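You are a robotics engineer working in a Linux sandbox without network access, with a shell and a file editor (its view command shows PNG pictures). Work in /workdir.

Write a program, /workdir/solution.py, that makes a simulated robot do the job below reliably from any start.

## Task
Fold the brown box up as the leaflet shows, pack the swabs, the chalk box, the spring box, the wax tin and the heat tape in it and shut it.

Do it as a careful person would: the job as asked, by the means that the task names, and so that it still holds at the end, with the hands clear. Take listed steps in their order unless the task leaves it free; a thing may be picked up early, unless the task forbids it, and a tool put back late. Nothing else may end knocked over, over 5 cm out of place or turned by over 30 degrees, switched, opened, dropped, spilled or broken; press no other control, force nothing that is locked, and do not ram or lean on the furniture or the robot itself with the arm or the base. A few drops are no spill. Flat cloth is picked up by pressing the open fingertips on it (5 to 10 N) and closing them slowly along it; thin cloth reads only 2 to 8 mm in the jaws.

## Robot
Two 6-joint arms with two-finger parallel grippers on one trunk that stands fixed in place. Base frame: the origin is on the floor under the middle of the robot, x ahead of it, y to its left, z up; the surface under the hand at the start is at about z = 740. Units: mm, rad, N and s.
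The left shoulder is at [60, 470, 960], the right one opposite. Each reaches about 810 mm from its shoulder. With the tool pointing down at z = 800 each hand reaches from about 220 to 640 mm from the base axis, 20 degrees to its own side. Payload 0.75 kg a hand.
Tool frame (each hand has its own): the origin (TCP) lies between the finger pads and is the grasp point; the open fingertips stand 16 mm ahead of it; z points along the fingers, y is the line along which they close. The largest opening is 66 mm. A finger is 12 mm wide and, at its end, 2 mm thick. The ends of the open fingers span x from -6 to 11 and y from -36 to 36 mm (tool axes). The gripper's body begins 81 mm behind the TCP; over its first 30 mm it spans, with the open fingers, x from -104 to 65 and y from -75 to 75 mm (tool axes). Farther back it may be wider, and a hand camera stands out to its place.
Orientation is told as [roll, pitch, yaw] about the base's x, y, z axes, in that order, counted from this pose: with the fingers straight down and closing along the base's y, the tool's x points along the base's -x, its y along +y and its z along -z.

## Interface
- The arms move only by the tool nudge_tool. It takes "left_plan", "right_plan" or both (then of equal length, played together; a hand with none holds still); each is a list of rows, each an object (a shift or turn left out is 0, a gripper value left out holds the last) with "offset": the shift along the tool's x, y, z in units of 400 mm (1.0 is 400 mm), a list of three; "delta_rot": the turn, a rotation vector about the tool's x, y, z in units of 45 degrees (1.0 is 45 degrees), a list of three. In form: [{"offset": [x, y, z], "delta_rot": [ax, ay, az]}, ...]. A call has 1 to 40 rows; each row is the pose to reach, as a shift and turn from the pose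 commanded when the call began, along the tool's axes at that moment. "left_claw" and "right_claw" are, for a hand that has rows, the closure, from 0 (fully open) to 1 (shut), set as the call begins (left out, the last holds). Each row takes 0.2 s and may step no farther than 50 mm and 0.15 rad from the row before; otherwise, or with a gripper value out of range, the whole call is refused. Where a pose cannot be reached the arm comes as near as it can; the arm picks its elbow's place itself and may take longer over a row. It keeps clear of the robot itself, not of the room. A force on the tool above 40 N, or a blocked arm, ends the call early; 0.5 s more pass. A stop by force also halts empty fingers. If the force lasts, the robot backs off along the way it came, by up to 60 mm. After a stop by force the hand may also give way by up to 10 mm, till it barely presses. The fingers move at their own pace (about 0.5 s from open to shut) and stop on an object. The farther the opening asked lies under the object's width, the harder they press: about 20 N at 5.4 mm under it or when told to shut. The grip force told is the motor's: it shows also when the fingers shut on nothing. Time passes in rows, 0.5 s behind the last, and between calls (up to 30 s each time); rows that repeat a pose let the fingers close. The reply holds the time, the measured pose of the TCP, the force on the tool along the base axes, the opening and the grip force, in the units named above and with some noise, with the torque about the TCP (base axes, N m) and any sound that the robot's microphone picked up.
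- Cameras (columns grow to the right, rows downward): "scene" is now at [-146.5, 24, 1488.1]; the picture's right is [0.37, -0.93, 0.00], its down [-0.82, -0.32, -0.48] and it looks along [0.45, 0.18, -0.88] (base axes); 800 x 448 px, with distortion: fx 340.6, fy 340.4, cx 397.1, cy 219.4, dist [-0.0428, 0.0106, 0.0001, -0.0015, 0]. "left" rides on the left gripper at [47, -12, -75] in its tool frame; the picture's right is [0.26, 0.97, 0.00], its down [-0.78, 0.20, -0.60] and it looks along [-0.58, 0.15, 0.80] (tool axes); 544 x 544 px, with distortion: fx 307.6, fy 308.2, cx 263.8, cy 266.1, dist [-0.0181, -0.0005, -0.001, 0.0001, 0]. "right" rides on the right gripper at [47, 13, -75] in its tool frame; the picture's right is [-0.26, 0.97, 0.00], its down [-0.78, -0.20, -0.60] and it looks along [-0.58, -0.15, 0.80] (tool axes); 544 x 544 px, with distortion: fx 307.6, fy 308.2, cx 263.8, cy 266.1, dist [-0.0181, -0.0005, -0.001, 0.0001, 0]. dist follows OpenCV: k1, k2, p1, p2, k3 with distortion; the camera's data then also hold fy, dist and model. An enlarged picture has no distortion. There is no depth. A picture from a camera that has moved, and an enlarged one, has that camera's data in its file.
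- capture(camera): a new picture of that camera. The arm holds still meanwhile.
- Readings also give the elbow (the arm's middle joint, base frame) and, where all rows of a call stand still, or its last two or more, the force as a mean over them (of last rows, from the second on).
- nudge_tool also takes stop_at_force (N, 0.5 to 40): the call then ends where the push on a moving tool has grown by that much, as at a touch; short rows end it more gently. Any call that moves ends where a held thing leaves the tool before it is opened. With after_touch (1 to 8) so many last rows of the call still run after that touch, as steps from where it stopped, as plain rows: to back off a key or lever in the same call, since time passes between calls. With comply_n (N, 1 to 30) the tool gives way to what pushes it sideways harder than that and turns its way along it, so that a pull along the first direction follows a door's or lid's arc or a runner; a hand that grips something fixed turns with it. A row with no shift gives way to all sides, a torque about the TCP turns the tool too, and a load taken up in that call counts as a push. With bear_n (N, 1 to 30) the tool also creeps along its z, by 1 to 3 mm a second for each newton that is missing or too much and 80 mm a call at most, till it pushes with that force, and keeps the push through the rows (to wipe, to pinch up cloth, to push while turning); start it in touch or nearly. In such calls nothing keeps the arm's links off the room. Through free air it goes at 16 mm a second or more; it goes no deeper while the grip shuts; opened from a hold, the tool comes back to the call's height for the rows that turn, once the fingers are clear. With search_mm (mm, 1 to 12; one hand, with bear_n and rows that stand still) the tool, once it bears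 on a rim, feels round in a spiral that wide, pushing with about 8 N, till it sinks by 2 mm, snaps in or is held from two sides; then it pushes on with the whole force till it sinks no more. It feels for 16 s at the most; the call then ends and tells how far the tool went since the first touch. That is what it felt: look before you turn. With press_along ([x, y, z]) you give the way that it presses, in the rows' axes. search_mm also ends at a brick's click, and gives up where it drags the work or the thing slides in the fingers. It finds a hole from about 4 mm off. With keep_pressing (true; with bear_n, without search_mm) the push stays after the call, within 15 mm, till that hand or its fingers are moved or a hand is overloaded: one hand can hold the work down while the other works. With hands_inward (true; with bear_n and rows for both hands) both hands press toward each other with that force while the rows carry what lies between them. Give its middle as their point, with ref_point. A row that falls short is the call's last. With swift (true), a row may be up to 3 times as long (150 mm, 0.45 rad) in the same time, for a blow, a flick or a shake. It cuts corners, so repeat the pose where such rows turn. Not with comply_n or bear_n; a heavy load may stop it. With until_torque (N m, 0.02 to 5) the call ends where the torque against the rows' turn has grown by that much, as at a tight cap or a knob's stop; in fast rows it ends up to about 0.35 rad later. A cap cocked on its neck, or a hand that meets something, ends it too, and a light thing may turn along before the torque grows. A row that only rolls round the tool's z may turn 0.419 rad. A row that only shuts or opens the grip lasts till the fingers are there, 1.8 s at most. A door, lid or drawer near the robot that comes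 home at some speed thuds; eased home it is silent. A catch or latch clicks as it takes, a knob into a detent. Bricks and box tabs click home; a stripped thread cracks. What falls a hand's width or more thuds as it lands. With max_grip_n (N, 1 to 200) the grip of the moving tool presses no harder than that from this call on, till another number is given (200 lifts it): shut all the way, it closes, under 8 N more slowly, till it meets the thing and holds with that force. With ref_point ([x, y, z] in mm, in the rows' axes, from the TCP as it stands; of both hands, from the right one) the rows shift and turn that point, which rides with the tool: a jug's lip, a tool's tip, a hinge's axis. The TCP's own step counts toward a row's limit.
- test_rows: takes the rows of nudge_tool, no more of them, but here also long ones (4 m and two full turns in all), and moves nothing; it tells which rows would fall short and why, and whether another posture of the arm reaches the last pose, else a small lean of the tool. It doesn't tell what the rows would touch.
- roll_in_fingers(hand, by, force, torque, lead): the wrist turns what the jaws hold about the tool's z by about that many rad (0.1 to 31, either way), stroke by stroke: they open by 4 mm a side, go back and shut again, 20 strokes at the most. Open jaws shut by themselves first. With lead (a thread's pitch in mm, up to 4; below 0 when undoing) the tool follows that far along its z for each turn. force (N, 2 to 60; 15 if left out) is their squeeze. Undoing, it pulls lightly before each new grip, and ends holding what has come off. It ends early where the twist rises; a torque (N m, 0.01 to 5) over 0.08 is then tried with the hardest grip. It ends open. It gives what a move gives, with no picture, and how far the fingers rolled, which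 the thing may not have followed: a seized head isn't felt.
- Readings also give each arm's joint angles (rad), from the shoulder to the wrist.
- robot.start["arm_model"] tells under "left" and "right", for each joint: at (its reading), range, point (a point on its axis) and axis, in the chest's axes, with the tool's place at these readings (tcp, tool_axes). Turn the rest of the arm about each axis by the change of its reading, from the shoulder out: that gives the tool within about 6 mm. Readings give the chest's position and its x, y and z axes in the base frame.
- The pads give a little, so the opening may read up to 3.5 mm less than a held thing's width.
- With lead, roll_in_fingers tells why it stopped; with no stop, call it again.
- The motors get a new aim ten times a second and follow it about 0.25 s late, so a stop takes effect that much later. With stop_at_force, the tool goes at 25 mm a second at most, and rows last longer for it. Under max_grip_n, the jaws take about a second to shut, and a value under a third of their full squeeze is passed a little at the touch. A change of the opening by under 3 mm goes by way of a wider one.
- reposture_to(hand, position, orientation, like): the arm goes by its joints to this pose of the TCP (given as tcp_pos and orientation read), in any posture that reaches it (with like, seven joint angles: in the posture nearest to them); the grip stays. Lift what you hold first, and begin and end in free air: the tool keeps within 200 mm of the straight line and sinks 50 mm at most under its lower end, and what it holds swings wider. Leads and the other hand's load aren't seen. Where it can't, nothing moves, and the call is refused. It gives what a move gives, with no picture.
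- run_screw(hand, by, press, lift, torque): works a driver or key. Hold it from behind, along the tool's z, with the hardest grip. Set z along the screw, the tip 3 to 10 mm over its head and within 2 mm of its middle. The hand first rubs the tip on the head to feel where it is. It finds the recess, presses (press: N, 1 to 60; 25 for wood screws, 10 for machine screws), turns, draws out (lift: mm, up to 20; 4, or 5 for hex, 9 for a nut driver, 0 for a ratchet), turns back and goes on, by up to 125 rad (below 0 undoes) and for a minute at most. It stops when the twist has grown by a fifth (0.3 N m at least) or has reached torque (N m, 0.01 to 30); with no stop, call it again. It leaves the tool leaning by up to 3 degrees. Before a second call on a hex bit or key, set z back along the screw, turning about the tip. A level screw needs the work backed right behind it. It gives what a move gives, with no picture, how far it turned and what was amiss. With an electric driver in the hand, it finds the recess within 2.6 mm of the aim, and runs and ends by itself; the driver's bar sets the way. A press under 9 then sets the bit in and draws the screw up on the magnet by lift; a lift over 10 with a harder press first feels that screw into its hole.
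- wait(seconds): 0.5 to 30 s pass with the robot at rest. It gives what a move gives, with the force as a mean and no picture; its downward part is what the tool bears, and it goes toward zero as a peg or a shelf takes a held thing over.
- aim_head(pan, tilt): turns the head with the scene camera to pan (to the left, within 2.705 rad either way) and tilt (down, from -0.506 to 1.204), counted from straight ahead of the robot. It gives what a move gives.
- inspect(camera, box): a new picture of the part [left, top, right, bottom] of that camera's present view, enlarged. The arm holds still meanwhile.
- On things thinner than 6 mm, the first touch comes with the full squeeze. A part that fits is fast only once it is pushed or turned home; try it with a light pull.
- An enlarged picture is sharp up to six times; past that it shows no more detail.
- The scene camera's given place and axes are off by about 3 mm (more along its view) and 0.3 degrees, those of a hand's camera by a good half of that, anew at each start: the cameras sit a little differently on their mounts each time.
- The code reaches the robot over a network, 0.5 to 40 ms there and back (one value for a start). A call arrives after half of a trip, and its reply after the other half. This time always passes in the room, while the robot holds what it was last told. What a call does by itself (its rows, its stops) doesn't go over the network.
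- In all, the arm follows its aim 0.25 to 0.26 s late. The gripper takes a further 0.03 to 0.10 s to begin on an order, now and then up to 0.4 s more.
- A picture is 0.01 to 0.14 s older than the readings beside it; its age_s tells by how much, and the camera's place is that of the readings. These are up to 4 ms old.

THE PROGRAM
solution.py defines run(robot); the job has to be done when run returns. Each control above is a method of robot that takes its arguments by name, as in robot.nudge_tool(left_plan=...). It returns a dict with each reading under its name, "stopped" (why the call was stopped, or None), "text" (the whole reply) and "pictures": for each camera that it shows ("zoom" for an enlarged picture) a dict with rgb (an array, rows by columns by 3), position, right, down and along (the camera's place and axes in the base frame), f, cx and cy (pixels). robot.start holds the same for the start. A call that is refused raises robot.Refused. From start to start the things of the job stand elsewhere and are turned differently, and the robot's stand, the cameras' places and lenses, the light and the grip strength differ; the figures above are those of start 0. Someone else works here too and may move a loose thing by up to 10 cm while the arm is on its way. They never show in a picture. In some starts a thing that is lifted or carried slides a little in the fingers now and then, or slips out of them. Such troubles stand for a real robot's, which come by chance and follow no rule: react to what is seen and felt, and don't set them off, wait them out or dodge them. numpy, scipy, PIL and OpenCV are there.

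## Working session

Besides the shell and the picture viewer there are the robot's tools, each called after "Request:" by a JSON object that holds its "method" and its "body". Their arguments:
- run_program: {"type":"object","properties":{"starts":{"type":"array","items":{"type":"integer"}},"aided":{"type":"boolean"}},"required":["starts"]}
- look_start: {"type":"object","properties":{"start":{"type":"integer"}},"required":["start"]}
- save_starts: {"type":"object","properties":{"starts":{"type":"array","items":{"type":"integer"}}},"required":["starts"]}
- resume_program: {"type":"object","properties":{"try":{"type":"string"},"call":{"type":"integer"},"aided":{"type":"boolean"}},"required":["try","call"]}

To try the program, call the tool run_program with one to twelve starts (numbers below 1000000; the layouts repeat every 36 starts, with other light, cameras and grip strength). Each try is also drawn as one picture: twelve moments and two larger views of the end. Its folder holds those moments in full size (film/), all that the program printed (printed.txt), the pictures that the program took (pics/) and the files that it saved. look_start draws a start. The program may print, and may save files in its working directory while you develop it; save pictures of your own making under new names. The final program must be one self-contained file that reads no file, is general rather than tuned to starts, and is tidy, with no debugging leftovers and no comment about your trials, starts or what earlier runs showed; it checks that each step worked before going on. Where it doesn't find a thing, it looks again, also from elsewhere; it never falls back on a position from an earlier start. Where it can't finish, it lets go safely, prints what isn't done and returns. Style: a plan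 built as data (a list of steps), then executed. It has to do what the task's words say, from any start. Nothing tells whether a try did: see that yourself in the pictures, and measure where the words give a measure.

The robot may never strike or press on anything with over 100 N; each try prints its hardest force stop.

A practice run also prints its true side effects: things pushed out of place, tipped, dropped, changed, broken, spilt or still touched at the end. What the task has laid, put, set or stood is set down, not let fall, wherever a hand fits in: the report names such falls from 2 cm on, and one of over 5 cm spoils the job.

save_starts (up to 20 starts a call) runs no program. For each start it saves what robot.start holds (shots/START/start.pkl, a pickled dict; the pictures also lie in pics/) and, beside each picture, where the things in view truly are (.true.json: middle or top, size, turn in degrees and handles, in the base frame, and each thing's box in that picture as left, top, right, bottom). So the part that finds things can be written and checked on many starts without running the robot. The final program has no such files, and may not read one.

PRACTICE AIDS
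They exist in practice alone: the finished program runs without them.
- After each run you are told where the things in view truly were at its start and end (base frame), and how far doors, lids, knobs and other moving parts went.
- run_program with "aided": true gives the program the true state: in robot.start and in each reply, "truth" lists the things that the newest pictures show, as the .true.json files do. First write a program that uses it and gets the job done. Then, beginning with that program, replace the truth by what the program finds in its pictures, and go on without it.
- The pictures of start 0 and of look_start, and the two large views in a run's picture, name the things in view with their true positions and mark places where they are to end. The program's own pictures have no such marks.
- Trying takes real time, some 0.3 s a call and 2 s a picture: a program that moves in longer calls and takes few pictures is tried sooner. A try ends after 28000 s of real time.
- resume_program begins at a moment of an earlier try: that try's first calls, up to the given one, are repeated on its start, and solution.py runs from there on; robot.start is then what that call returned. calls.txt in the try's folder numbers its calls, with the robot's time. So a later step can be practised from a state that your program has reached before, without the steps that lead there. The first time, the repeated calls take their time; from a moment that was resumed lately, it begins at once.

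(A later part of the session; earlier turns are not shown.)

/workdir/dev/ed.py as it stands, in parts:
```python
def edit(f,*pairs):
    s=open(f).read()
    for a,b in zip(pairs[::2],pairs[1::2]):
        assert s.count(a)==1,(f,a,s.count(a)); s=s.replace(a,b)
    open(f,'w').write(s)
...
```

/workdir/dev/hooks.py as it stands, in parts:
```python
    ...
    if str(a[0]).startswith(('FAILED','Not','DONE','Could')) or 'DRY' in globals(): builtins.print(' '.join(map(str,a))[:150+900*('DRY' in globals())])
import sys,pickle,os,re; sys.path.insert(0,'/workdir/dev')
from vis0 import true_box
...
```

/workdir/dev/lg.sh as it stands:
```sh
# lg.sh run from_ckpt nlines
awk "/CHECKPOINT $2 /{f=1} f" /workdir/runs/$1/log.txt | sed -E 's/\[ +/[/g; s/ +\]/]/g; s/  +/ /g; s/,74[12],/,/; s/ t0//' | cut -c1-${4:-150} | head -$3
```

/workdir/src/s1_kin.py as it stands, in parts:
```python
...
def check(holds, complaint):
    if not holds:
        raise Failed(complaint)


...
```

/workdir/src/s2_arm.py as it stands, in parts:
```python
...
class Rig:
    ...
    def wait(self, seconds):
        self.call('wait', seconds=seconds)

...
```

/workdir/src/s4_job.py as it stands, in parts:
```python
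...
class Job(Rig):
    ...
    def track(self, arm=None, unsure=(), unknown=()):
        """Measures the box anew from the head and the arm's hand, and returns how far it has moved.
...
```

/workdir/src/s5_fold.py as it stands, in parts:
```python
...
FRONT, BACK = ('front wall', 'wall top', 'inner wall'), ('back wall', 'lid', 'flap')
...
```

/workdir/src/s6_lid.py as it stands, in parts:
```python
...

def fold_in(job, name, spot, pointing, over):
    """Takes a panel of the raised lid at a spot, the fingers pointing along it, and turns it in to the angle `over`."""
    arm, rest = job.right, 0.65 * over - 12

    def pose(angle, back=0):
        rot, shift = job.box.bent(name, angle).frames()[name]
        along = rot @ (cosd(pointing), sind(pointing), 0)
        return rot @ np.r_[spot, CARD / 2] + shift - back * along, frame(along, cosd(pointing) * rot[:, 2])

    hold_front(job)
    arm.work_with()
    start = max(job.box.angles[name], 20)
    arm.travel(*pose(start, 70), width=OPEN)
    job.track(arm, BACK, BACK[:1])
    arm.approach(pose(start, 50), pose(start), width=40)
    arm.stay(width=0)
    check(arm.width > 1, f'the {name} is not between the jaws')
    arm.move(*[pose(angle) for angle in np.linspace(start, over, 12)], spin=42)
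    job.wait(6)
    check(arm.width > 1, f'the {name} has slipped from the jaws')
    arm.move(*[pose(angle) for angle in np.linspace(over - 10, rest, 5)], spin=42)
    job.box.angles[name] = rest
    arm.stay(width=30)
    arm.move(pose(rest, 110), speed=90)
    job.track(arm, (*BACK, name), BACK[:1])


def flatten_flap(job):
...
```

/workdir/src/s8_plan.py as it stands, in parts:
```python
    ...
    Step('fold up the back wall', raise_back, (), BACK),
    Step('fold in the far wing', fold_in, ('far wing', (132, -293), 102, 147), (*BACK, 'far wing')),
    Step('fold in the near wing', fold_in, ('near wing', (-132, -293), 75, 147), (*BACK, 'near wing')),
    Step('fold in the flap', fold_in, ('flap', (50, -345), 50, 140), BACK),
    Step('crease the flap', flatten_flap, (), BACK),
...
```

```bash
cd /workdir; sh dev/lg.sh 075_start23 c12 400 130 | grep -v "park+\|draw_back" | awk '/CHECKPOINT c15/{p=1} /CHECKPOINT c25/{p=0} !p || /CHECK|find/' | head -110; head -32 runs/075_start23/log.txt | sed -E 's/\[ +/[/g; s/ +\]/]/g; s/  +/ /g' | cut -c1-130
```

```text
CHECKPOINT c12 288 505 B417,-209,0 nS=90 fS=88 FW=46 nF=91 fF=89 nB=91 fB=90
289 506 slide_box+11 r e [-0.2 -0.1 0.3] z5.7 w 35.9 F [-1 1 9] B417,-209,0 
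290 510 slide_box+12 r e [7.3 -6.2 0.8] z6.2 w 35.9 F [-4 -11 17] B393,-42,0 FW=43
291 511 slide_box+14 r e [-0. -0.3 -0.1] z6.1 w 35.9 F [3 4 16] B393,-42,0 
292 511 track [388.5 -43.7 0.2] [335 17] | B393,-42,0 
293 512 slide_box+11 r e [-0.3 -0.8 0.1] z6.3 w 35.9 F [-3 0 8] B393,-42,0 
294 514 slide_box+12 r e [-0.1 -1.7 0.5] z6.8 w 35.5 F [9 3 2] B383,-37,1 
295 515 slide_box+14 r e [-0.1 -0.2 -0.6] z6.2 w 35.5 F [4 4 16] B383,-37,1 
296 515 track [378.5 -39.3 0.6] [334 20] | B383,-37,1 
297 517 hover+3 l e [0.3 0.7 0.] z100.0 w 49.5 F [9 -4 -5] B383,-37,1 
299 517 track [378.7 -40. 0.5] fw=42/42 wt=3/1 iw=-0/1 [345 9] [31 2] | B383,-37,1 
300 520 roll_front+13 l e [0.1 1.6 -1.1] z40.4 w 49.5 F [-6 6 5] B383,-38,1 
301 520 roll_front+13 l e [-0.8 -0.4 -0.9] z40.5 w 49.5 F [-6 4 3] B383,-38,1 
302 524 roll_front+14 l e [-0.5 -0. -0.8] z82.9 w 49.1 F [-9 10 3] B383,-38,1 FW=91 WT=10 IW=8
303 527 roll_front+15 l e [0.3 -2. 0.8] z43.6 w 49.5 F [-8 12 6] B383,-38,1 WT=91 IW=12 nF=93 fF=93
304 529 roll_front+17 l e [-3.5 -3.4 -2.5] z11.8 w 50.3 F [-6 4 8] B383,-38,1 WT=98 IW=58
305 531 roll_front+21 l e [-4.1 -1.1 -0.2] z12.8 w 21.4 F [-11 16 4] B382,-35,0 FW=89 WT=92 IW=69 nF=90 fF=90
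306 533 roll_front+21 l e [-2.3 2.4 1.] z14.0 w 11.3 F [6 -7 -2] B383,-36,0 WT=70 IW=106
307 534 roll_front+21 l e [-1.3 2.6 0.2] z13.2 w 9.8 F [-13 19 8] B384,-36,0 IW=108
308 536 roll_front+25 l e [-0.9 3.1 0.] z13.0 w 8.2 F [-11 16 12] B384,-37,0 
CHECKPOINT c13 308 536 B384,-37,0 nS=90 FW=90 WT=70 IW=110 nF=90 fF=90 nB=90 fB=90
309 538 lift_off+1 r e [-2.8 -3.1 -8.7] z91.3 w 35.9 F [-1 1 -7] B384,-39,0 
310 541 seat_tabs+15 r e [0.4 0.8 -0.2] z99.8 w 0.0 F [-2 -9 2] B384,-40,0 
311 543 hover+3 r e [-0.8 -1.1 1.3] z81.3 w 0.0 F [-3 -12 2] B384,-40,0 
313 543 track [381.1 -42.3 -0.4] [239 11] [49 8] | B384,-40,0 
314 545 seat_tabs+17 r e [0.5 1.6 1.1] z59.1 w 0.0 F [-4 -11 4] B384,-40,0 
315 546 seat_tabs+17 r e [1.2 1.6 0.6] z58.6 w 0.0 F [2 2 3] B384,-40,0 
316 547 seat_tabs+17 r e [1.2 -0.9 -1.5] z56.5 w 0.0 F [1 4 1] B384,-40,0 
317 548 seat_tabs+17 r e [0.7 -0.9 0.6] z53.6 w 0.0 F [3 11 21] B385,-40,0 
!! 318 None ['heard: click, click']
318 549 seat_tabs+18 l e [-0.2 -0. -1.1] z11.9 w 9.0 F [-3 4 5] B384,-40,0 WT=82 IW=98
319 550 seat_tabs+19 l e [-1.2 -0.3 -2.4] z10.6 w 30.0 F [-2 5 5] B384,-40,0 WT=85 IW=94
320 553 seat_tabs+20 r e [0.5 2. -2.5] z97.5 w 0.0 F [4 11 -4] B381,-44,1 
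321 554 seat_tabs+22 l e [-1.2 -0.6 -2.8] z10.2 w 30.0 F [-6 8 2] B381,-44,1 
322 556 lift_off+1 l e [-0.8 -2. 1.1] z86.1 w 30.0 F [3 -3 -7] B381,-44,1 
CHECKPOINT c14 322 556 B381,-44,1 nS=90 fS=89 FW=89 WT=86 IW=93 nF=90 fF=90 nB=90
323 557 hover+3 l e [0.9 -0.1 -0.6] z84.4 w 30.0 F [-10 11 0] B381,-44,1 
325 557 track [377.3 -46.1 0.4] [297 5] [42 1] | B381,-44,1 
326 560 hold_front+10 l e [0.5 -0.9 0.9] z8.9 w 30.0 F [2 -2 4] B381,-44,1 
327 560 hold_front+11 l e [0.2 -1.1 0.7] z8.7 w 8.2 F [1 0 5] B381,-46,1 
328 562 hold_front+14 l e [0.1 -0.2 0.3] z10.3 w 8.2 F [10 -14 -6] B382,-37,0 
329 563 hold_front+15 l e [0.7 1.3 0.4] z8.4 w 8.2 F [-3 4 13] B382,-36,0 
330 568 hover+3 r e [0.8 0.3 0.9] z70.9 w 65.9 F [2 0 4] B382,-36,0 
332 568 track [377.5 -36.4 0.1] [364 6] [215 5] | B382,-36,0 
333 570 tilt+3 l e [0.3 0.9 0.5] z9.3 w 8.2 F [8 -10 -7] B381,-33,757,0 t9 
335 570 track [376.1 -35.9 0.2] f=10/nan bw=-4/nan [271 5] [210 12] | B381,-33,757,0 t9 
336 572 raise_back+19 r e [0.1 0.1 1.3] z36.3 w 65.9 F [2 -2 4] B381,-33,758,0 t9 
337 575 raise_back+20 r e [-1.5 0.3 0.2] z47.2 w 65.9 F [6 -1 -7] B382,-33,758,0 t9 
338 577 tilt+3 l e [1.8 1.6 0.5] z8.5 w 8.2 F [-4 7 18] B382,-33,743,0 t1 lid=6
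339 582 raise_back+24 r e [1.2 0.5 0.2] z238.7 w 65.9 F [-8 -7 -1] B382,-33,743,1 t1 lid=12
341 588 raise_back+26 r e [-0.4 0.9 0.1] z77.0 w 65.9 F [-3 0 3] B382,-33,1 lid=-1
342 590 raise_back+27 r e [-0.7 0.5 0.4] z97.3 w 65.9 F [0 2 -8] B382,-33,1 
344 590 track [377.6 -33.2 0.2] bw=34/nan l=-3/-1 f=1/1 [380 7] [136 22] | B382,-33,1 
CHECKPOINT c15 344 590 B382,-33,1 nS=90 fS=89 FW=90 WT=87 IW=94 nF=90 fF=90
CHECKPOINT c16 356 618 B380,-34,0 nS=90 fS=89 FW=90 WT=87 IW=93 nF=90 fF=90 flap=-6 fW=80
CHECKPOINT c17 370 645 B380,-34,0 nS=90 fS=89 FW=90 WT=87 IW=93 nF=90 fF=90 flap=-8 nW=83
CHECKPOINT c18 382 672 B380,-35,0 nS=90 fS=89 FW=90 WT=87 IW=93 nF=90 fF=90 flap=79
CHECKPOINT c19 394 693 B380,-34,0 nS=90 fS=89 FW=90 WT=87 IW=93 nF=90 fF=90 lid=-2 flap=98
CHECKPOINT c20 397 698 B380,-34,0 nS=90 fS=89 FW=89 WT=86 IW=93 nF=90 fF=90 lid=-2 flap=98
400 find swabs left [477.4 180.5 -64.9] 5.90 ([480.0, 182.0, 750.0], 115.0, 0)
411 find swabs left [369.6 -14.9 -82.3] 5.77 ([373.0, -13.0, 753.0], 98.0, 0)
CHECKPOINT c21 411 720 B380,-35,0 nS=90 fS=89 FW=89 WT=86 IW=93 nF=90 fF=90 nB=90 fB=90
413 find chalk box left [381.6 274.3 63.8] 3.78 ([384.0, 276.0, 749.0], -116.0, 0)
428 find chalk box left [431.8 -6.6 0.4] 3.67 ([436.0, -4.0, 752.0], 180.0, 0)
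CHECKPOINT c22 428 742 B381,-36,0 nS=90 fS=89 FW=89 BW=28 WT=86 IW=93 nF=90 fF=90 fB=90
430 find spring box left [558.9 41.3 37.3] 3.76 ([562.0, 44.0, 750.0], -142.0, 0)
439 find spring box scene [497.1 131.8 38.4] 4.04 ([500.0, 134.0, 750.0], -142.0, 0)
441 find spring box left [496.8 131. 37.4] 5.21 ([500.0, 134.0, 750.0], -142.0, 0)
454 find spring box left [328.1 -86.3 -89.3] 5.21 ([333.0, -84.0, 753.0], 90.0, 0)
CHECKPOINT c23 454 786 B382,-37,0 nS=90 fS=89 FW=89 BW=28 WT=86 IW=93 nF=90 nB=90 fB=90
456 find wax tin left [291. 310. -35.1] 0.35 ([293.0, 309.0, 750.0], 168.0, 0)
469 find wax tin left [414.3 -92.3 -75.1] 0.37 ([419.0, -90.0, 753.0], -157.0, 0)
CHECKPOINT c24 469 808 B382,-37,0 nS=90 fS=89 FW=89 BW=28 WT=86 IW=93 fF=90 nB=90 fB=90
471 find heat tape left [289.6 201.1 -49.7] 0.79 ([293.0, 202.0, 749.0], 127.0, 0)
482 find heat tape left [318.7 -11.9 -0.1] 0.71 ([322.0, -11.0, 752.0], 161.0, 0)
CHECKPOINT c25 482 826 B382,-37,0 nS=90 fS=89 FW=89 BW=28 WT=86 IW=93 nF=90 fF=90 nB=90
483 830 hover+3 l e [1.1 0.5 0.3] z100.3 w 65.9 F [10 -7 -6] B382,-37,0 
485 830 track [378.4 -39.6 -0.1] [342 23] [100 5] | B382,-37,0 
486 833 shut_lid+11 l e [-0.5 1.1 -0.8] z57.2 w 65.9 F [-6 6 5] B382,-37,0 
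487 835 shut_lid+11 l e [-0.3 0.2 1.9] z54.9 w 65.9 F [4 -2 23] B382,-37,0 WT=88 IW=91
488 836 shut_lid+12 l e [0. 0.4 0.2] z55.1 w 65.9 F [-1 0 12] B382,-37,0 
489 838 shut_lid+15 r e [3.3 0.7 1.9] z76.4 w 0.0 F [2 0 3] B382,-37,0 
490 841 shut_lid+16 r e [0.5 0.4 0.9] z45.5 w 0.0 F [2 0 3] B382,-37,0 
!! 491 stopped in row 23 (right hand): the force on the tool passed its limit at 40 N (the readin []
491 847 shut_lid+17 r e [0. 0. 0.] z160.5 w 0.0 F [0 0 0] B402,-7,4 lid=38 nW=80
Could not shut the lid: a move ended early: stopped in row 23 (right hand): the force on the tool passed its limit at 40 N (the re
501 863 track [397.9 -9.7 4.3] bw=39/nan l=15/15 [335 14] | B402,-7,4 
502 868 hover+3 l e [0. 0.9 -0.1] z99.9 w 65.9 F [-3 1 4] B402,-7,4 
504 868 track [399.2 -9.8 4.3] [354 32] [95 6] | B402,-7,4 
505 870 shut_lid+11 l e [-2. 0.9 -0.4] z57.6 w 65.9 F [-6 5 4] B402,-7,4 
506 871 shut_lid+11 l e [0.9 -2.1 1.] z59.0 w 65.9 F [-7 4 3] B402,-7,4 
507 872 shut_lid+11 l e [-0.7 -1.8 -0.1] z57.9 w 65.9 F [1 -1 3] B402,-7,4 
508 874 shut_lid+11 l e [-2.2 -1.4 -0.3] z52.7 w 65.9 F [0 -2 22] B402,-7,4 WT=90 IW=89
509 874 shut_lid+12 l e [0. -0.2 0.2] z52.8 w 65.9 F [-2 1 12] B402,-7,4 
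510 877 shut_lid+15 r e [1.3 -1.1 0.1] z159.8 w 0.0 F [1 0 4] B402,-7,4 
511 880 shut_lid+16 r e [-0.4 -0.7 -1.4] z128.3 w 0.0 F [1 -1 4] B402,-7,4 
512 881 shut_lid+16 r e [-0.6 1.3 0.8] z130.5 w 0.0 F [4 -1 -7] B402,-7,4 
513 882 shut_lid+16 r e [-1.4 0.4 -0.2] z129.5 w 0.0 F [-10 -1 2] B402,-7,4 
514 886 shut_lid+17 r e [18. -5.7 26.8] z159.8 w 0.4 F [-13 -22 21] B417,12,7 lid=42
515 888 shut_lid+18 l e [0.3 -2.9 0.8] z100.8 w 65.9 F [7 -6 -7] B418,19,8 fW=78
!! 516 stopped in row 16 (right hand): the force on the tool passed its limit at 40 N (the readin []
516 892 shut_lid+19 r e [0. 0. 0.] z104.3 w 0.4 F [0 -1 2] B419,104,4 BW=91 nW=76 fW=76
Could not shut the lid: a move ended early: stopped in row 16 (right hand): the force on the tool passed its limit at 40 N (the re
527 908 track [416.9 107.9 4.1] bw=42/nan l=19/nan [406 35] [519 44] [407 35] | B420,110,4 
528 913 hover+3 l e [-0.4 -0.1 -0.5] z99.5 w 65.9 F [1 0 4] B420,110,4 BW=42
530 913 track [417.6 107. 4.] [409 34] [98 4] | B420,110,4 
531 916 shut_lid+11 l e [-0.7 0. -0.7] z57.3 w 65.9 F [-6 3 4] B420,110,4 
532 917 shut_lid+11 l e [-1.3 0.2 -0.4] z52.6 w 65.9 F [3 0 22] B420,112,4 
533 918 shut_lid+12 l e [-0.1 -0.2 0.1] z52.7 w 65.9 F [2 0 12] B420,112,4 
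534 921 shut_lid+15 r e [-0.8 0.4 -0.1] z175.6 w 0.0 F [2 -1 4] B420,112,4 lid=19
DONE loading (0.002509506362025492, '074_start23/c11')
265 462 lift_off+1 l e [-1.5 3.1 -11.1] z68.9 w 65.5 F [2 -2 -8] B413,-208,742,1 t0 fS=88 nF=91 fF=89 nB=91 fB=91
266 465 raise_front+8 l e [0.1 0.7 0.7] z75.7 w 65.5 F [10 -8 -7] B413,-208,742,1 t0 
267 469 hover+3 r e [0.7 1.1 1.3] z86.3 w 39.8 F [6 9 -4] B413,-208,742,1 t0 nS=89
269 469 track [409.4 -208.4 0.6] [388 5] [89 0] | B413,-208,742,1 t0 
270 471 grip+5 r e [-1.1 0.2 -0.6] z25.6 w 39.8 F [2 2 5] B413,-208,742,1 t0 
271 472 grip+6 r e [-0.3 -0.3 -0.9] z25.3 w 2.0 F [-3 -4 5] B413,-208,741,1 t0 nS=80
272 475 raise_front+11 r e [0.3 -0.4 -0.8] z54.2 w 2.0 F [-8 -6 0] B417,-207,772,1 t13 nS=87
273 477 raise_front+13 l e [-0.1 0.4 -0.2] z5.0 w 65.5 F [-6 8 6] B417,-207,772,1 t13 
274 480 raise_front+14 l e [0.2 2.2 -1.1] z4.1 w 65.5 F [-7 8 5] B418,-207,772,1 t13 
275 482 raise_front+15 r e [1.4 0.3 1.2] z4.2 w 2.0 F [2 1 4] B416,-208,746,0 t0 nS=90 FW=4 WT=2
276 484 let_go+2 r e [1.9 0.7 0.4] z90.4 w 65.9 F [8 8 -4] B416,-209,744,0 t1 
277 487 hover+3 r e [0.8 0.6 -1.4] z78.6 w 35.9 F [3 0 5] B416,-209,744,0 t1 FW=3
279 487 track [412.6 -210.4 -0.3] [402 10] [18 84] | B416,-209,744,0 t1 
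280 490 pin+12 r e [-0.2 -0.2 0.7] z10.6 w 35.9 F [-6 -2 5] B416,-209,744,0 t1 
281 492 pin+12 r e [-0.5 -0.7 0.6] z5.4 w 35.9 F [3 -1 22] B416,-209,741,0 t0 FW=6 IW=2
282 495 raise_front+18 l e [4.1 5. -1.9] z71.4 w 65.9 F [-8 12 5] B416,-209,741,0 t0 FW=87 WT=5 IW=4
284 500 raise_front+20 l e [0.2 1. -0.3] z34.2 w 65.5 F [0 -1 4] B416,-209,741,0 t0 FW=46 WT=1 IW=1
285 502 raise_front+21 l e [-0. 0.6 0.6] z60.2 w 65.5 F [9 -8 -8] B416,-209,741,0 t0 
287 502 track [411.6 -211.5 -0.] fw=48/46 wt=-3/1 [372 13] [120 8] | B416,-209,741,0 t0 
288 505 raise_front+24 l e [-0.1 -0.4 -0.1] z109.5 w 65.5 F [10 -5 -7] B417,-209,741,0 t0 
CHECKPOINT c12 288 505 B417,-209,741,0 t0 nS=90 fS=88 FW=46 nF=91 fF=89 nB=91 fB=90
289 506 slide_box+11 r e [-0.2 -0.1 0.3] z5.7 w 35.9 F [-1 1 9] B417,-209,741,0 t0 
290 510 slide_box+12 r e [7.3 -6.2 0.8] z6.2 w 35.9 F [-4 -11 17] B393,-42,741,0 t0 FW=43
291 511 slide_box+14 r e [-0. -0.3 -0.1] z6.1 w 35.9 F [3 4 16] B393,-42,741,0 t0 
292 511 track [388.5 -43.7 0.2] [335 17] | B393,-42,741,0 t0 
293 512 slide_box+11 r e [-0.3 -0.8 0.1] z6.3 w 35.9 F [-3 0 8] B393,-42,741,0 t0 
294 514 slide_box+12 r e [-0.1 -1.7 0.5] z6.8 w 35.5 F [9 3 2] B383,-37,741,1 t0 
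295 515 slide_box+14 r e [-0.1 -0.2 -0.6] z6.2 w 35.5 F [4 4 16] B383,-37,741,1 t0 
296 515 track [378.5 -39.3 0.6] [334 20] | B383,-37,741,1 t0 
297 517 hover+3 l e [0.3 0.7 0.] z100.0 w 49.5 F [9 -4 -5] B383,-37,741,1 t0 
299 517 track [378.7 -40. 0.5] fw=42/42 wt=3/1 iw=-0/1 [345 9] [31 2] | B383,-37,741,1 t0 
```

View /workdir/runs/075_start23/film.png

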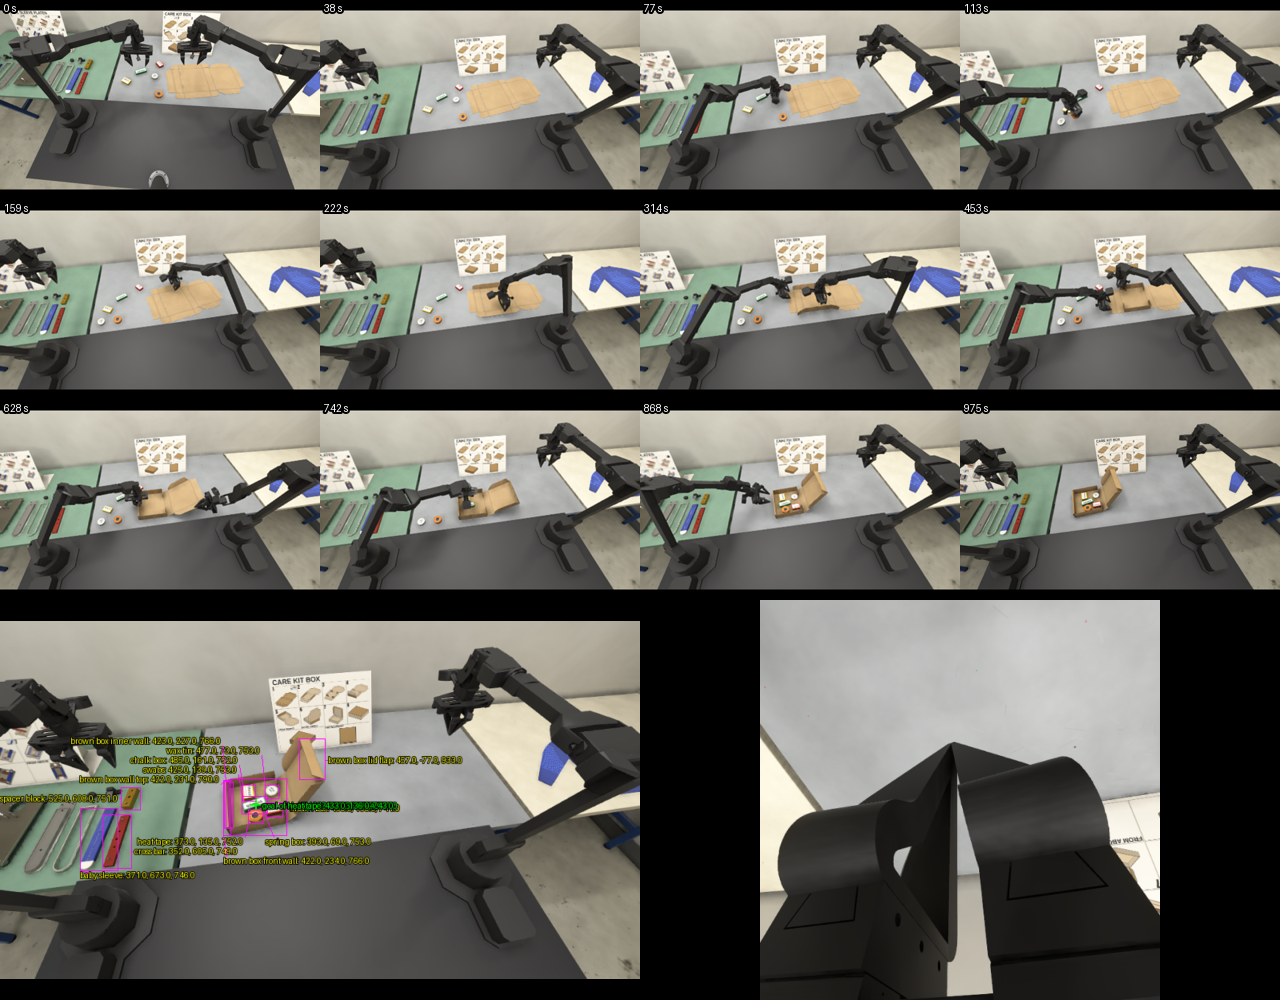

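```bash
cd /workdir && ls -d runs/06[4-9]* runs/07[01]*; for r in runs/06[6-9]* runs/070*; do echo == $r; grep -hE "CHECKPOINT|DONE|FAILED" $r/log.txt | cut -c1-170 | tail -3; done; sed -E 's/\[ +/[/g; s/ +\]/]/g; s/  +/ /g' runs/070*/log.txt | cut -c1-130 | tail -32; awk '/^def shut_lid/,/^# ----/' runs/070*/solution.py | head -50
```

```text
runs/064_start23
runs/065_start23
runs/066_start23
runs/067_start23
runs/068_start23
runs/069_start23
runs/070_start23
runs/071_start23
runs/071_start26
runs/071_start6
runs/071_start7
== runs/066_start23
== runs/067_start23
== runs/068_start23
== runs/069_start23
== runs/070_start23grep: runs/066_start23/log.txt: No such file or directory
grep: runs/067_start23/log.txt: No such file or directory
grep: runs/068_start23/log.txt: No such file or directory
grep: runs/069_start23/log.txt: No such file or directory
grep: runs/070_start23/log.txt: No such file or directory
sed: can't read runs/070*/log.txt: No such file or directory
```

```bash
cd /workdir && sed -E 's/\[ +/[/g; s/ +\]/]/g; s/  +/ /g' runs/070*/printed.txt | cut -c1-150 | tail -32; awk '/^def run/{f=1} f' runs/070*/solution.py | tail -48 | cut -c1-200; grep -hoE "[nf]W=[0-9]+" runs/06[0-9]*/printed.txt | tr '\n' ' ' | cut -c1-900
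```

```text
438 710 flatten_flap+12 r e [-0.4 0.4 -2.3] z194.8 w 29.6 F [8 2 0] B398,-88,741,5 t0 nS=89 fS=89 FW=90 BW=26 WT=80 IW=100 nB=89 fB=86 flap=78
439 715 flatten_flap+13 r e [-0.3 -0.4 0.8] z158.5 w 49.9 F [-6 5 3] B398,-88,741,5 t0 nW=83
440 717 flatten_flap+14 r e [-0.5 -0.6 -0.4] z133.1 w 49.9 F [1 -1 4] B398,-88,741,5 t0 fW=82
441 720 flatten_flap+15 r e [1.5 -6.3 0.7] z109.1 w 49.9 F [2 -4 5] B398,-88,741,5 t0 flap=131
443 721 flatten_flap+17 r e [2.2 -6.8 0.5] z108.9 w 4.3 F [-1 -4 7] B398,-88,741,5 t0 lid=2 flap=172
446 729 flatten_flap+20 r e [-1.4 0.2 -1.3] z107.2 w 50.3 F [1 -1 1] B398,-88,741,5 t0 lid=-2 flap=103
447 731 flatten_flap+21 r e [-0.4 -0.4 1.] z157.2 w 50.3 F [-1 2 -6] B398,-88,741,5 t0 
449 731 track [394.3 -87.6 4.9] bw=23(1) l=-3(1) f=106(2) [273 23] [167 7] | B398,-88,741,5 t0 nF=90 fF=90
CHECKPOINT c23 449 731 B398,-88,741,5 t0 nS=89 fS=89 FW=90 WT=80 IW=100 nF=90 fF=90 lid=-2 flap=102
450 733 swing_lid+9 l e [1.4 -2.7 0.3] z3.0 w 8.2 F [1 0 11] B398,-89,741,5 t0 
451 735 swing_lid+10 l e [-0.4 -1.4 2.3] z85.0 w 40.2 F [2 -3 -7] B400,-99,741,5 t0 
452 739 hover+3 l e [-0.2 0.2 0.7] z100.7 w 65.9 F [9 -9 -6] B400,-99,741,5 t0 
454 739 track [394.6 -102.3 5.1] [345 29] [112 1] | B400,-99,741,5 t0 
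455 741 swing_lid+12 l e [-1.3 0.9 0.] z58.0 w 65.9 F [-6 7 5] B400,-99,741,5 t0 
456 742 swing_lid+12 l e [-0.2 -0.3 -0.6] z57.4 w 65.9 F [-7 6 5] B400,-99,741,5 t0 
457 744 swing_lid+12 l e [-0.4 -0.4 1.] z54.0 w 65.9 F [2 -2 23] B400,-98,741,5 t0 WT=82 IW=97
458 745 swing_lid+13 l e [-0.2 0.1 -0.2] z53.9 w 65.9 F [-5 4 12] B400,-98,741,5 t0 WT=84 IW=95
459 746 swing_lid+16 r e [-0.3 0.9 0.9] z56.8 w 0.0 F [-10 6 3] B400,-98,741,5 t0 
460 749 swing_lid+17 r e [0.3 -1. -0.4] z25.6 w 0.0 F [3 -1 4] B400,-98,741,5 t0 
461 754 swing_lid+18 r e [1.4 1. 3.2] z135.8 w 0.0 F [-8 -7 4] B400,-98,741,5 t0 lid=55 nW=87 fW=87
462 757 swing_lid+19 l e [0.7 -0.5 0.2] z100.2 w 65.9 F [8 -9 -7] B398,-89,741,6 t0 lid=54
463 759 swing_lid+20 r e [1.4 2.1 3.] z95.5 w 0.0 F [-7 -6 4] B398,-89,741,6 t0 lid=72
465 761 swing_lid+22 r e [1.5 2.4 3.1] z80.4 w 0.0 F [-9 -7 4] B398,-89,741,6 t0 lid=79
467 763 swing_lid+24 r e [1.5 2.6 3.7] z54.9 w 0.0 F [-7 -6 6] B398,-89,741,6 t0 lid=89
468 764 swing_lid+25 r e [0.8 1.7 -2.6] z48.6 w 0.0 F [-2 -3 9] B397,-90,741,6 t0 lid=92
472 770 swing_lid+29 r e [-1. -1. -1.6] z100.8 w 0.0 F [10 8 -7] B395,-92,741,6 t0 
CHECKPOINT c24 475 775 B395,-92,741,6 t0 fS=89 FW=89 WT=84 IW=95 nF=90 fF=90 lid=92 flap=102 fW=88
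def run(robot):
    job=load(robot,'067_start23/c22'); D.verbose=1
    steps(job,PLAN)
fW=18 fW=140 fW=88 fW=83 fW=83 nW=18 nW=141 nW=88 nW=83 nW=83 nW=83 nW=83 fW=82 nW=87 fW=87 nW=87 fW=87 nW=83 fW=82 nW=87 fW=86 nW=83 fW=83 nW=83 fW=83 fW=82 
```

```bash
cd /workdir && for r in 067 068 069; do echo == $r; sed -E 's/\[ +/[/g; s/ +\]/]/g; s/  +/ /g; s/ e \[[^]]*\]//; s/,74[12],/,/; s/ t0//' runs/${r}*/printed.txt | grep -E "lid=|BW=|W=8|heard" | cut -c1-170 | tail -16; done
```

```text
== 067
395 628 track [393.3 -86.1 4.6] bw=32(1) l=6(1) [308 14] [36 1] | B399,-87,5 nS=89 fS=89 FW=90 WT=81 IW=100 nF=90 lid=9 flap=39
402 643 fold_in+17 r z125.8 w 3.9 F [4 0 2] B398,-88,744,5 t1 lid=-7 flap=-17 fW=140
405 653 fold_in+21 r z139.6 w 2.0 F [-13 -1 1] B398,-88,5 fB=86 lid=-1 flap=-4 fW=88
406 654 fold_in+23 r z139.6 w 29.6 F [-7 -1 0] B398,-88,5 fW=83
CHECKPOINT c20 409 656 B398,-88,5 nS=89 fS=89 FW=90 WT=80 IW=100 nF=90 fB=86 flap=-4 fW=83
416 669 fold_in+17 r z100.0 w 3.5 F [-12 -1 1] B398,-88,5 lid=-12 flap=-19 nW=141
419 679 fold_in+21 r z116.7 w 2.0 F [9 -1 -6] B398,-88,5 lid=-6 flap=-5 nW=88
420 680 fold_in+23 r z116.8 w 29.6 F [6 0 -3] B398,-88,5 nW=83
CHECKPOINT c21 423 682 B398,-88,5 nS=89 fS=89 FW=90 WT=80 IW=100 nF=90 fB=86 flap=-5 nW=83
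428 690 fold_in+14 r z116.3 w 2.0 F [-7 2 3] B398,-88,5 lid=-2 flap=20
430 694 fold_in+17 r z112.8 w 2.0 F [-4 -6 7] B398,-88,5 lid=10 flap=135
433 705 fold_in+21 r z120.4 w 2.0 F [11 5 -4] B398,-88,5 lid=0 flap=78
CHECKPOINT c22 437 708 B398,-88,5 nS=89 fS=89 FW=90 WT=80 IW=100 nF=90 flap=78 nW=83
== 068
438 709 shut_lid+13 l z3.0 w 40.2 F [-9 14 3] B401,-99,5 nS=89 fS=89 FW=90 WT=79 IW=100 lid=-2 flap=78 nW=83 fW=82
448 727 shut_lid+20 r z68.6 w 0.0 F [-6 3 3] B394,-97,1 lid=-4 flap=74
450 733 shut_lid+22 r z192.0 w 0.0 F [-9 -6 0] B394,-97,1 lid=16
451 736 shut_lid+24 r z166.7 w 0.0 F [-8 -7 2] B394,-97,1 lid=37
453 738 shut_lid+24 r z128.0 w 0.0 F [-7 -7 4] B394,-97,1 lid=58 nW=87 fW=87
455 740 shut_lid+24 r z110.3 w 0.0 F [-11 -13 11] B396,-96,2 lid=66
CHECKPOINT fail 460 743 B408,-88,5 fS=89 FW=89 WT=86 IW=93 nF=90 lid=66 flap=73 nW=87 fW=87
== 069
438 710 swing_lid+9 r z201.3 w 29.6 F [9 1 0] B398,-88,5 nS=89 fS=89 FW=90 BW=26 WT=80 IW=100 nB=89 fB=86 flap=78
441 718 hover+3 l z101.3 w 65.9 F [10 -8 -6] B398,-89,5 nW=83
448 731 swing_lid+18 r z47.4 w 0.0 F [3 -2 4] B398,-88,5 fW=82
449 736 swing_lid+19 r z134.3 w 0.0 F [-7 -8 3] B398,-87,5 lid=55 nW=87 fW=86
450 738 swing_lid+20 l z100.3 w 65.9 F [7 -8 -7] B395,-78,5 lid=54
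451 740 swing_lid+21 r z96.1 w 0.0 F [-7 -6 5] B395,-78,5 lid=71
454 750 swing_lid+24 r z128.7 w 0.0 F [2 0 4] B392,-60,6 BW=49 lid=40 nW=83 fW=83
CHECKPOINT c23 457 750 B392,-60,6 FW=90 BW=49 WT=80 IW=99 nF=90 lid=40 flap=78 nW=83 fW=83
458 754 tuck_flap+12 r z63.9 w 65.5 F [0 -1 6] B373,-57,4 BW=39 lid=56
459 757 tuck_flap+13 r z33.1 w 65.5 F [-6 -6 8] B364,-21,752,5 t6 BW=7 lid=96
CHECKPOINT fail 466 758 B364,-20,752,5 t6 FW=90 BW=6 WT=80 IW=99 nF=90 nB=89 fB=86 lid=96 fW=82
```

```bash
cd /workdir && grep -E "^ *(343|344|345) " runs/075_start23/calls.txt; sh dev/lg.sh 075_start23 c15 24 130; cat > /tmp/e.py <<'EOF'
import sys; sys.path.insert(0,'/workdir/dev')
from ed import *
f='src/s6_lid.py'
edit(f,'''def fold_in(job, name, spot, pointing, over):
    """Takes a panel of the raised lid at a spot, the fingers pointing along it, and turns it in to the angle `over`."""
    arm, rest = job.right, 0.65 * over - 12
''','''def fold_in(job, name, spot, pointing, seconds, rest):
    """Takes a panel of the raised lid at a spot, the fingers pointing along it, and holds it turned far in."""
    arm, over = job.right, 147 if 'wing' in name else 140
''','    job.wait(6)\n','    job.wait(seconds)\n',
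'''    job.track(arm, (*BACK, name), BACK[:1])
''','''    job.track(arm, (*BACK, name), BACK[:1])
    check(job.box.angles[name] > (85 if 'wing' in name else 60), f'the {name} springs back too far')
''')
edit('src/s8_plan.py',"102, 147)","102, 20, 90)","75, 147)","75, 16, 90)","50, 140)","50, 6, 78)")
EOF
python3 /tmp/e.py; sh mk.sh
```

```text
343 590.0 s inspect
344 590.0 s capture
345 596.0 s nudge_tool
CHECKPOINT c15 344 590 B382,-33,1 nS=90 fS=89 FW=90 WT=87 IW=94 nF=90 fF=90
345 596 fold_in+12 r e [-0.5 -0.3 -0.3] z152.7 w 65.9 F [-13 2 1] B382,-33,1 
347 596 track [373.4 -33.5 0.3] bw=33/nan l=-2/nan f=-1/1 [374 7] [259 10] | B382,-33,1 
348 599 fold_in+14 r e [-0.3 0.2 0.4] z113.5 w 40.2 F [3 -1 4] B382,-33,0 
349 600 fold_in+15 r e [-0.1 -0.7 -1.8] z111.3 w 2.0 F [4 -1 3] B382,-33,1 fW=18
350 605 fold_in+17 r e [3.8 -8.8 -2.3] z115.9 w 3.1 F [3 0 2] B380,-34,745,0 t2 lid=-10 flap=-17 fW=135
352 614 fold_in+20 r e [-0.3 -4.8 -2.2] z127.1 w 2.0 F [-11 -2 1] B380,-34,743,0 t1 lid=-6 flap=-6 fW=83
353 615 fold_in+22 r e [0.2 -2.3 -1.1] z128.2 w 29.6 F [-8 0 2] B380,-34,0 lid=-3 fW=80
354 618 fold_in+23 r e [-0.2 -0.7 -0.9] z203.7 w 29.6 F [0 1 -7] B380,-34,0 
356 618 track [373.9 -34.5 0.1] bw=34/nan l=-3/nan f=-6/-6 fw=80/80 [331 6] [171 21] | B380,-34,0 
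CHECKPOINT c16 356 618 B380,-34,0 nS=90 fS=89 FW=90 WT=87 IW=93 nF=90 fF=90 flap=-6 fW=80
357 622 fold_in+12 r e [-0.1 -0.3 1.3] z154.3 w 65.9 F [6 -4 0] B380,-34,0 
359 622 track [377.2 -34.4 -0.1] bw=35/nan l=-4/nan f=-8/-6 [327 7] [221 27] | B380,-34,0 
360 625 fold_in+14 r e [-1.6 -0.9 -1.] z113.6 w 39.8 F [-6 -2 3] B380,-34,0 
361 626 fold_in+14 r e [1.3 -0.8 -0.9] z113.8 w 39.8 F [-4 -1 3] B380,-34,0 
362 627 fold_in+14 r e [-1.2 -0.1 -0.4] z114.3 w 39.8 F [0 1 -8] B380,-34,0 
363 628 fold_in+15 r e [-1. 0.3 0.6] z115.2 w 2.0 F [1 1 1] B380,-34,0 nW=18
364 633 fold_in+17 r e [-2.7 -1.7 -1.9] z117.8 w 2.0 F [-9 -5 3] B380,-34,0 lid=-6 flap=-21 nW=141
366 642 fold_in+20 r e [0.1 -1.1 -1.2] z129.6 w 2.0 F [8 -2 -2] B380,-34,0 lid=-4 flap=-8 nW=84
367 643 fold_in+22 r e [-0.9 0.6 -1.] z129.9 w 29.6 F [4 0 -3] B380,-34,0 
368 645 fold_in+23 r e [0.2 0.5 -0.8] z209.3 w 29.6 F [-1 1 -6] B380,-34,0 
370 645 track [374.7 -33.8 0.2] bw=34/nan l=-3/nan f=-10/-8 nw=84/83 [322 10] [128 1] | B380,-34,0 
CHECKPOINT c17 370 645 B380,-34,0 nS=90 fS=89 FW=90 WT=87 IW=93 nF=90 fF=90 flap=-8 nW=83
371 650 fold_in+12 r e [-0.2 -0.4 -2.3] z174.9 w 65.9 F [1 -1 4] B380,-34,0 
```

Request:
{"method": "resume_program", "body": {"try": "075_start23", "call": 344, "aided": true}}

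```text
start 23: the program ran to its end; ended at 853 s after 112 calls; force stops 0; side effects: none; picture: runs/076_start23/film.png
truly, at the start (base frame, mm): brown box middle [437.0, -215.0, 741.0], turned -172.0 degrees; swabs middle [480.0, 182.0, 750.0], turned 115.0 degrees; brown box inside top [438.0, -217.0, 743.0], turned -172.0 degrees; chalk box middle [384.0, 276.0, 749.0], turned -116.0 degrees; spring box middle [562.0, 44.0, 750.0], turned -142.0 degrees; wax tin middle [440.0, 73.0, 750.0], turned 112.0 degrees; heat tape middle [288.0, 33.0, 749.0], turned 78.0 degrees; brown box right front ear middle [290.0, -113.0, 741.0], turned to -0.0 degrees (shut 90.0, open 0.0); brown box front wall middle [420.0, -96.0, 741.0], turned to -0.0 degrees (shut 90.0, open 0.0); brown box wall top middle [416.0, -69.0, 741.0], turned to -0.0 degrees (shut 90.0, open 0.0); brown box right side middle [308.0, -234.0, 741.0], turned to 0.0 degrees (shut 90.0, open 0.0); brown box inner wall middle [412.0, -42.0, 741.0], turned to 0.0 degrees (shut 90.0, open 0.0); brown box left front ear middle [549.0, -75.0, 741.0], turned to -0.0 degrees (shut 90.0, open 0.0); brown box right back ear middle [326.0, -353.0, 741.0], turned to 0.0 degrees (shut 90.0, open 0.0); brown box back wall middle [455.0, -335.0, 741.0], turned to -0.0 degrees (shut 90.0, open 0.0); brown box left side middle [567.0, -196.0, 741.0], turned to 0.0 degrees (shut 90.0, open 0.0)
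truly, at the end (base frame, mm): brown box middle [379.0, -33.0, 741.0], turned -180.0 degrees; swabs middle [480.0, 182.0, 750.0], turned 115.0 degrees; brown box inside top [379.0, -35.0, 743.0], turned -180.0 degrees; chalk box middle [384.0, 276.0, 749.0], turned -116.0 degrees; spring box middle [562.0, 44.0, 750.0], turned -142.0 degrees; wax tin middle [293.0, 309.0, 750.0], turned 168.0 degrees; heat tape middle [293.0, 202.0, 749.0], turned 127.0 degrees; brown box lid flap middle [379.0, -348.0, 864.0], turned to -7.3 degrees (shut 90.0, open 0.0); brown box lid middle [379.0, -250.0, 812.0], turned to -2.6 degrees (shut 90.0, open 0.0); brown box left lid wing middle [483.0, -244.0, 830.0], turned to 82.2 degrees (shut 90.0, open 0.0); cross bar middle [352.0, 605.0, 749.0], turned 1.0 degrees; brown box right lid wing middle [258.0, -253.0, 814.0], turned to 0.2 degrees (shut 90.0, open 0.0); spacer block middle [525.0, 608.0, 751.0], turned -3.0 degrees; baby sleeve middle [371.0, 673.0, 746.0], turned -91.0 degrees; brown box back wall middle [379.0, -150.0, 754.0], turned to 32.0 degrees (shut 90.0, open 0.0)
truly, parts that move: brown box right front ear turns from 90 (shut) to 0 (open) degrees: -0 at the start, -0 to 92.7 on the way, 89.6 at the end; brown box front wall turns from 90 (shut) to 0 (open) degrees: -0 at the start, -1.2 to 90.6 on the way, 89.4 at the end; brown box wall top turns from 90 (shut) to 0 (open) degrees: -0 at the start, -0 to 97.8 on the way, 84.7 at the end; brown box right side turns from 90 (shut) to 0 (open) degrees: 0 at the start, 0 to 90.4 on the way, 90.1 at the end; brown box inner wall turns from 90 (shut) to 0 (open) degrees: 0 at the start, 0 to 109.7 on the way, 94.4 at the end; brown box left front ear turns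 from 90 (shut) to 0 (open) degrees: -0 at the start, -0 to 93.1 on the way, 89.6 at the end; brown box right back ear turns from 90 (shut) to 0 (open) degrees: 0 at the start, 0 to 90.7 on the way, 89.8 at the end; brown box back wall turns from 90 (shut) to 0 (open) degrees: -0 at the start, -0.7 to 33.9 on the way, 32 at the end
DONE loading (0.0025047882815230076, '075_start23/c15')
Could not fold in the far wing: the far wing springs back too far.
Could not fold in the far wing: the far wing springs back too far.
Could not fold in the far wing: the far wing springs back too far.
Could not fold in the far wing: the far wing springs back too far.
FAILED 15 fold in the far wing B380,-35,741,0 t0 nS=90 fS=89 FW=90 WT=86 IW=95 nF=90 fF=90 flap=-7 fW=82
```

```bash
cd /workdir && sed -E 's/\[ +/[/g; s/ +\]/]/g; s/  +/ /g; s/,74[12],/,/; s/ t0//' runs/076_start23/log.txt | grep -E "fW=|fw=" | cut -c1-150; ls runs/076_start23/pics | head -8
```

```text
349 600 fold_in+15 r e [-0.9 0.2 -1.1] z111.8 w 2.0 F [1 0 3] B382,-33,1 lid=-2 fW=18
350 604 fold_in+17 r e [4.6 -8.8 -1.8] z116.1 w 3.5 F [4 0 2] B380,-34,745,0 t2 lid=-11 flap=-17 fW=134
352 627 fold_in+20 r e [-0.6 -5. -2.3] z126.8 w 2.0 F [-11 -1 1] B380,-34,743,0 t1 lid=-6 flap=-6 fW=90
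353 628 fold_in+22 r e [-1.4 -1.3 -1.6] z127.5 w 29.6 F [-10 0 2] B380,-34,0 lid=-3 fW=80
356 631 track [373.5 -34.3 0.] bw=35/nan l=-4/nan f=-7/-6 fw=81/80 [336 7] [162 1] | B380,-34,0 
365 648 track [374.9 -35.6 -0.1] bw=33/34 l=-2/-3 f=-4/-6 fw=80/80 [403 12] | B379,-34,0 
380 672 fold_in+17 r e [3.2 -6.2 -1.6] z113.8 w 2.7 F [2 -1 3] B380,-38,744,0 t2 lid=-8 flap=-18 fW=136
382 695 fold_in+20 r e [-0.1 -4.6 -3.] z123.8 w 2.0 F [-11 -1 1] B381,-38,0 lid=-6 flap=-7 fW=90
383 696 fold_in+22 r e [-0.6 -1.1 -2.] z124.9 w 29.6 F [-6 0 2] B381,-38,0 lid=-3 fW=82
386 699 track [375.3 -38.1 -0.] bw=33/nan l=-3/nan f=-4/-7 fw=82/82 [337 7] [173 1] | B381,-38,0 
395 717 track [377.2 -40.7 0.1] bw=32/33 l=-2/-3 f=-5/-7 fw=82/82 [364 11] | B381,-39,0 
411 741 fold_in+17 r e [3.9 -8.2 -2.5] z111.0 w 3.5 F [4 -1 1] B382,-37,746,0 t2 lid=-11 flap=-17 fW=134
413 764 fold_in+20 r e [-0.8 -4.4 -2.9] z122.1 w 2.0 F [-10 -2 2] B383,-37,743,0 t1 lid=-7 flap=-7 fW=90
414 765 fold_in+22 r e [-1.4 -0.7 -1.5] z123.5 w 29.6 F [-6 -1 2] B383,-37,0 lid=-3 fW=82
417 767 track [377.3 -36.5 -0.] bw=33/nan l=-3/nan f=-4/-7 fw=82/82 [336 6] [166 0] | B383,-37,0 
426 785 track [380. -39.9 -0.] bw=32/33 l=-2/-3 f=-6/-7 fw=82/82 [360 11] | B384,-38,0 
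442 809 fold_in+17 r e [3.2 -5.4 -2.] z110.1 w 2.7 F [3 0 2] B380,-35,743,0 t1 lid=-8 flap=-19 fW=137
444 832 fold_in+20 r e [-0.6 -3.5 -2.] z121.7 w 2.0 F [-11 -2 1] B380,-35,0 t1 lid=-6 flap=-7 fW=90
445 834 fold_in+22 r e [-1.3 0.6 -1.4] z122.3 w 29.6 F [-6 0 2] B380,-35,0 lid=-3 fW=82
448 836 track [373.6 -34.9 -0.] bw=32/nan l=-4/nan f=-7/-7 fw=83/82 [338 7] [170 3] | B380,-35,0 
FAILED 15 fold in the far wing B380,-35,0 nS=90 fS=89 FW=90 WT=86 IW=95 nF=90 fF=90 flap=-7 fW=82
CHECKPOINT fail 448 836 B380,-35,0 nS=90 fS=89 FW=90 WT=86 IW=95 nF=90 fF=90 flap=-7 fW=82
393_right.json
393_right.png
395_zoom.json
395_zoom.png
396_right.json
396_right.png
406_zoom.json
406_zoom.png
```

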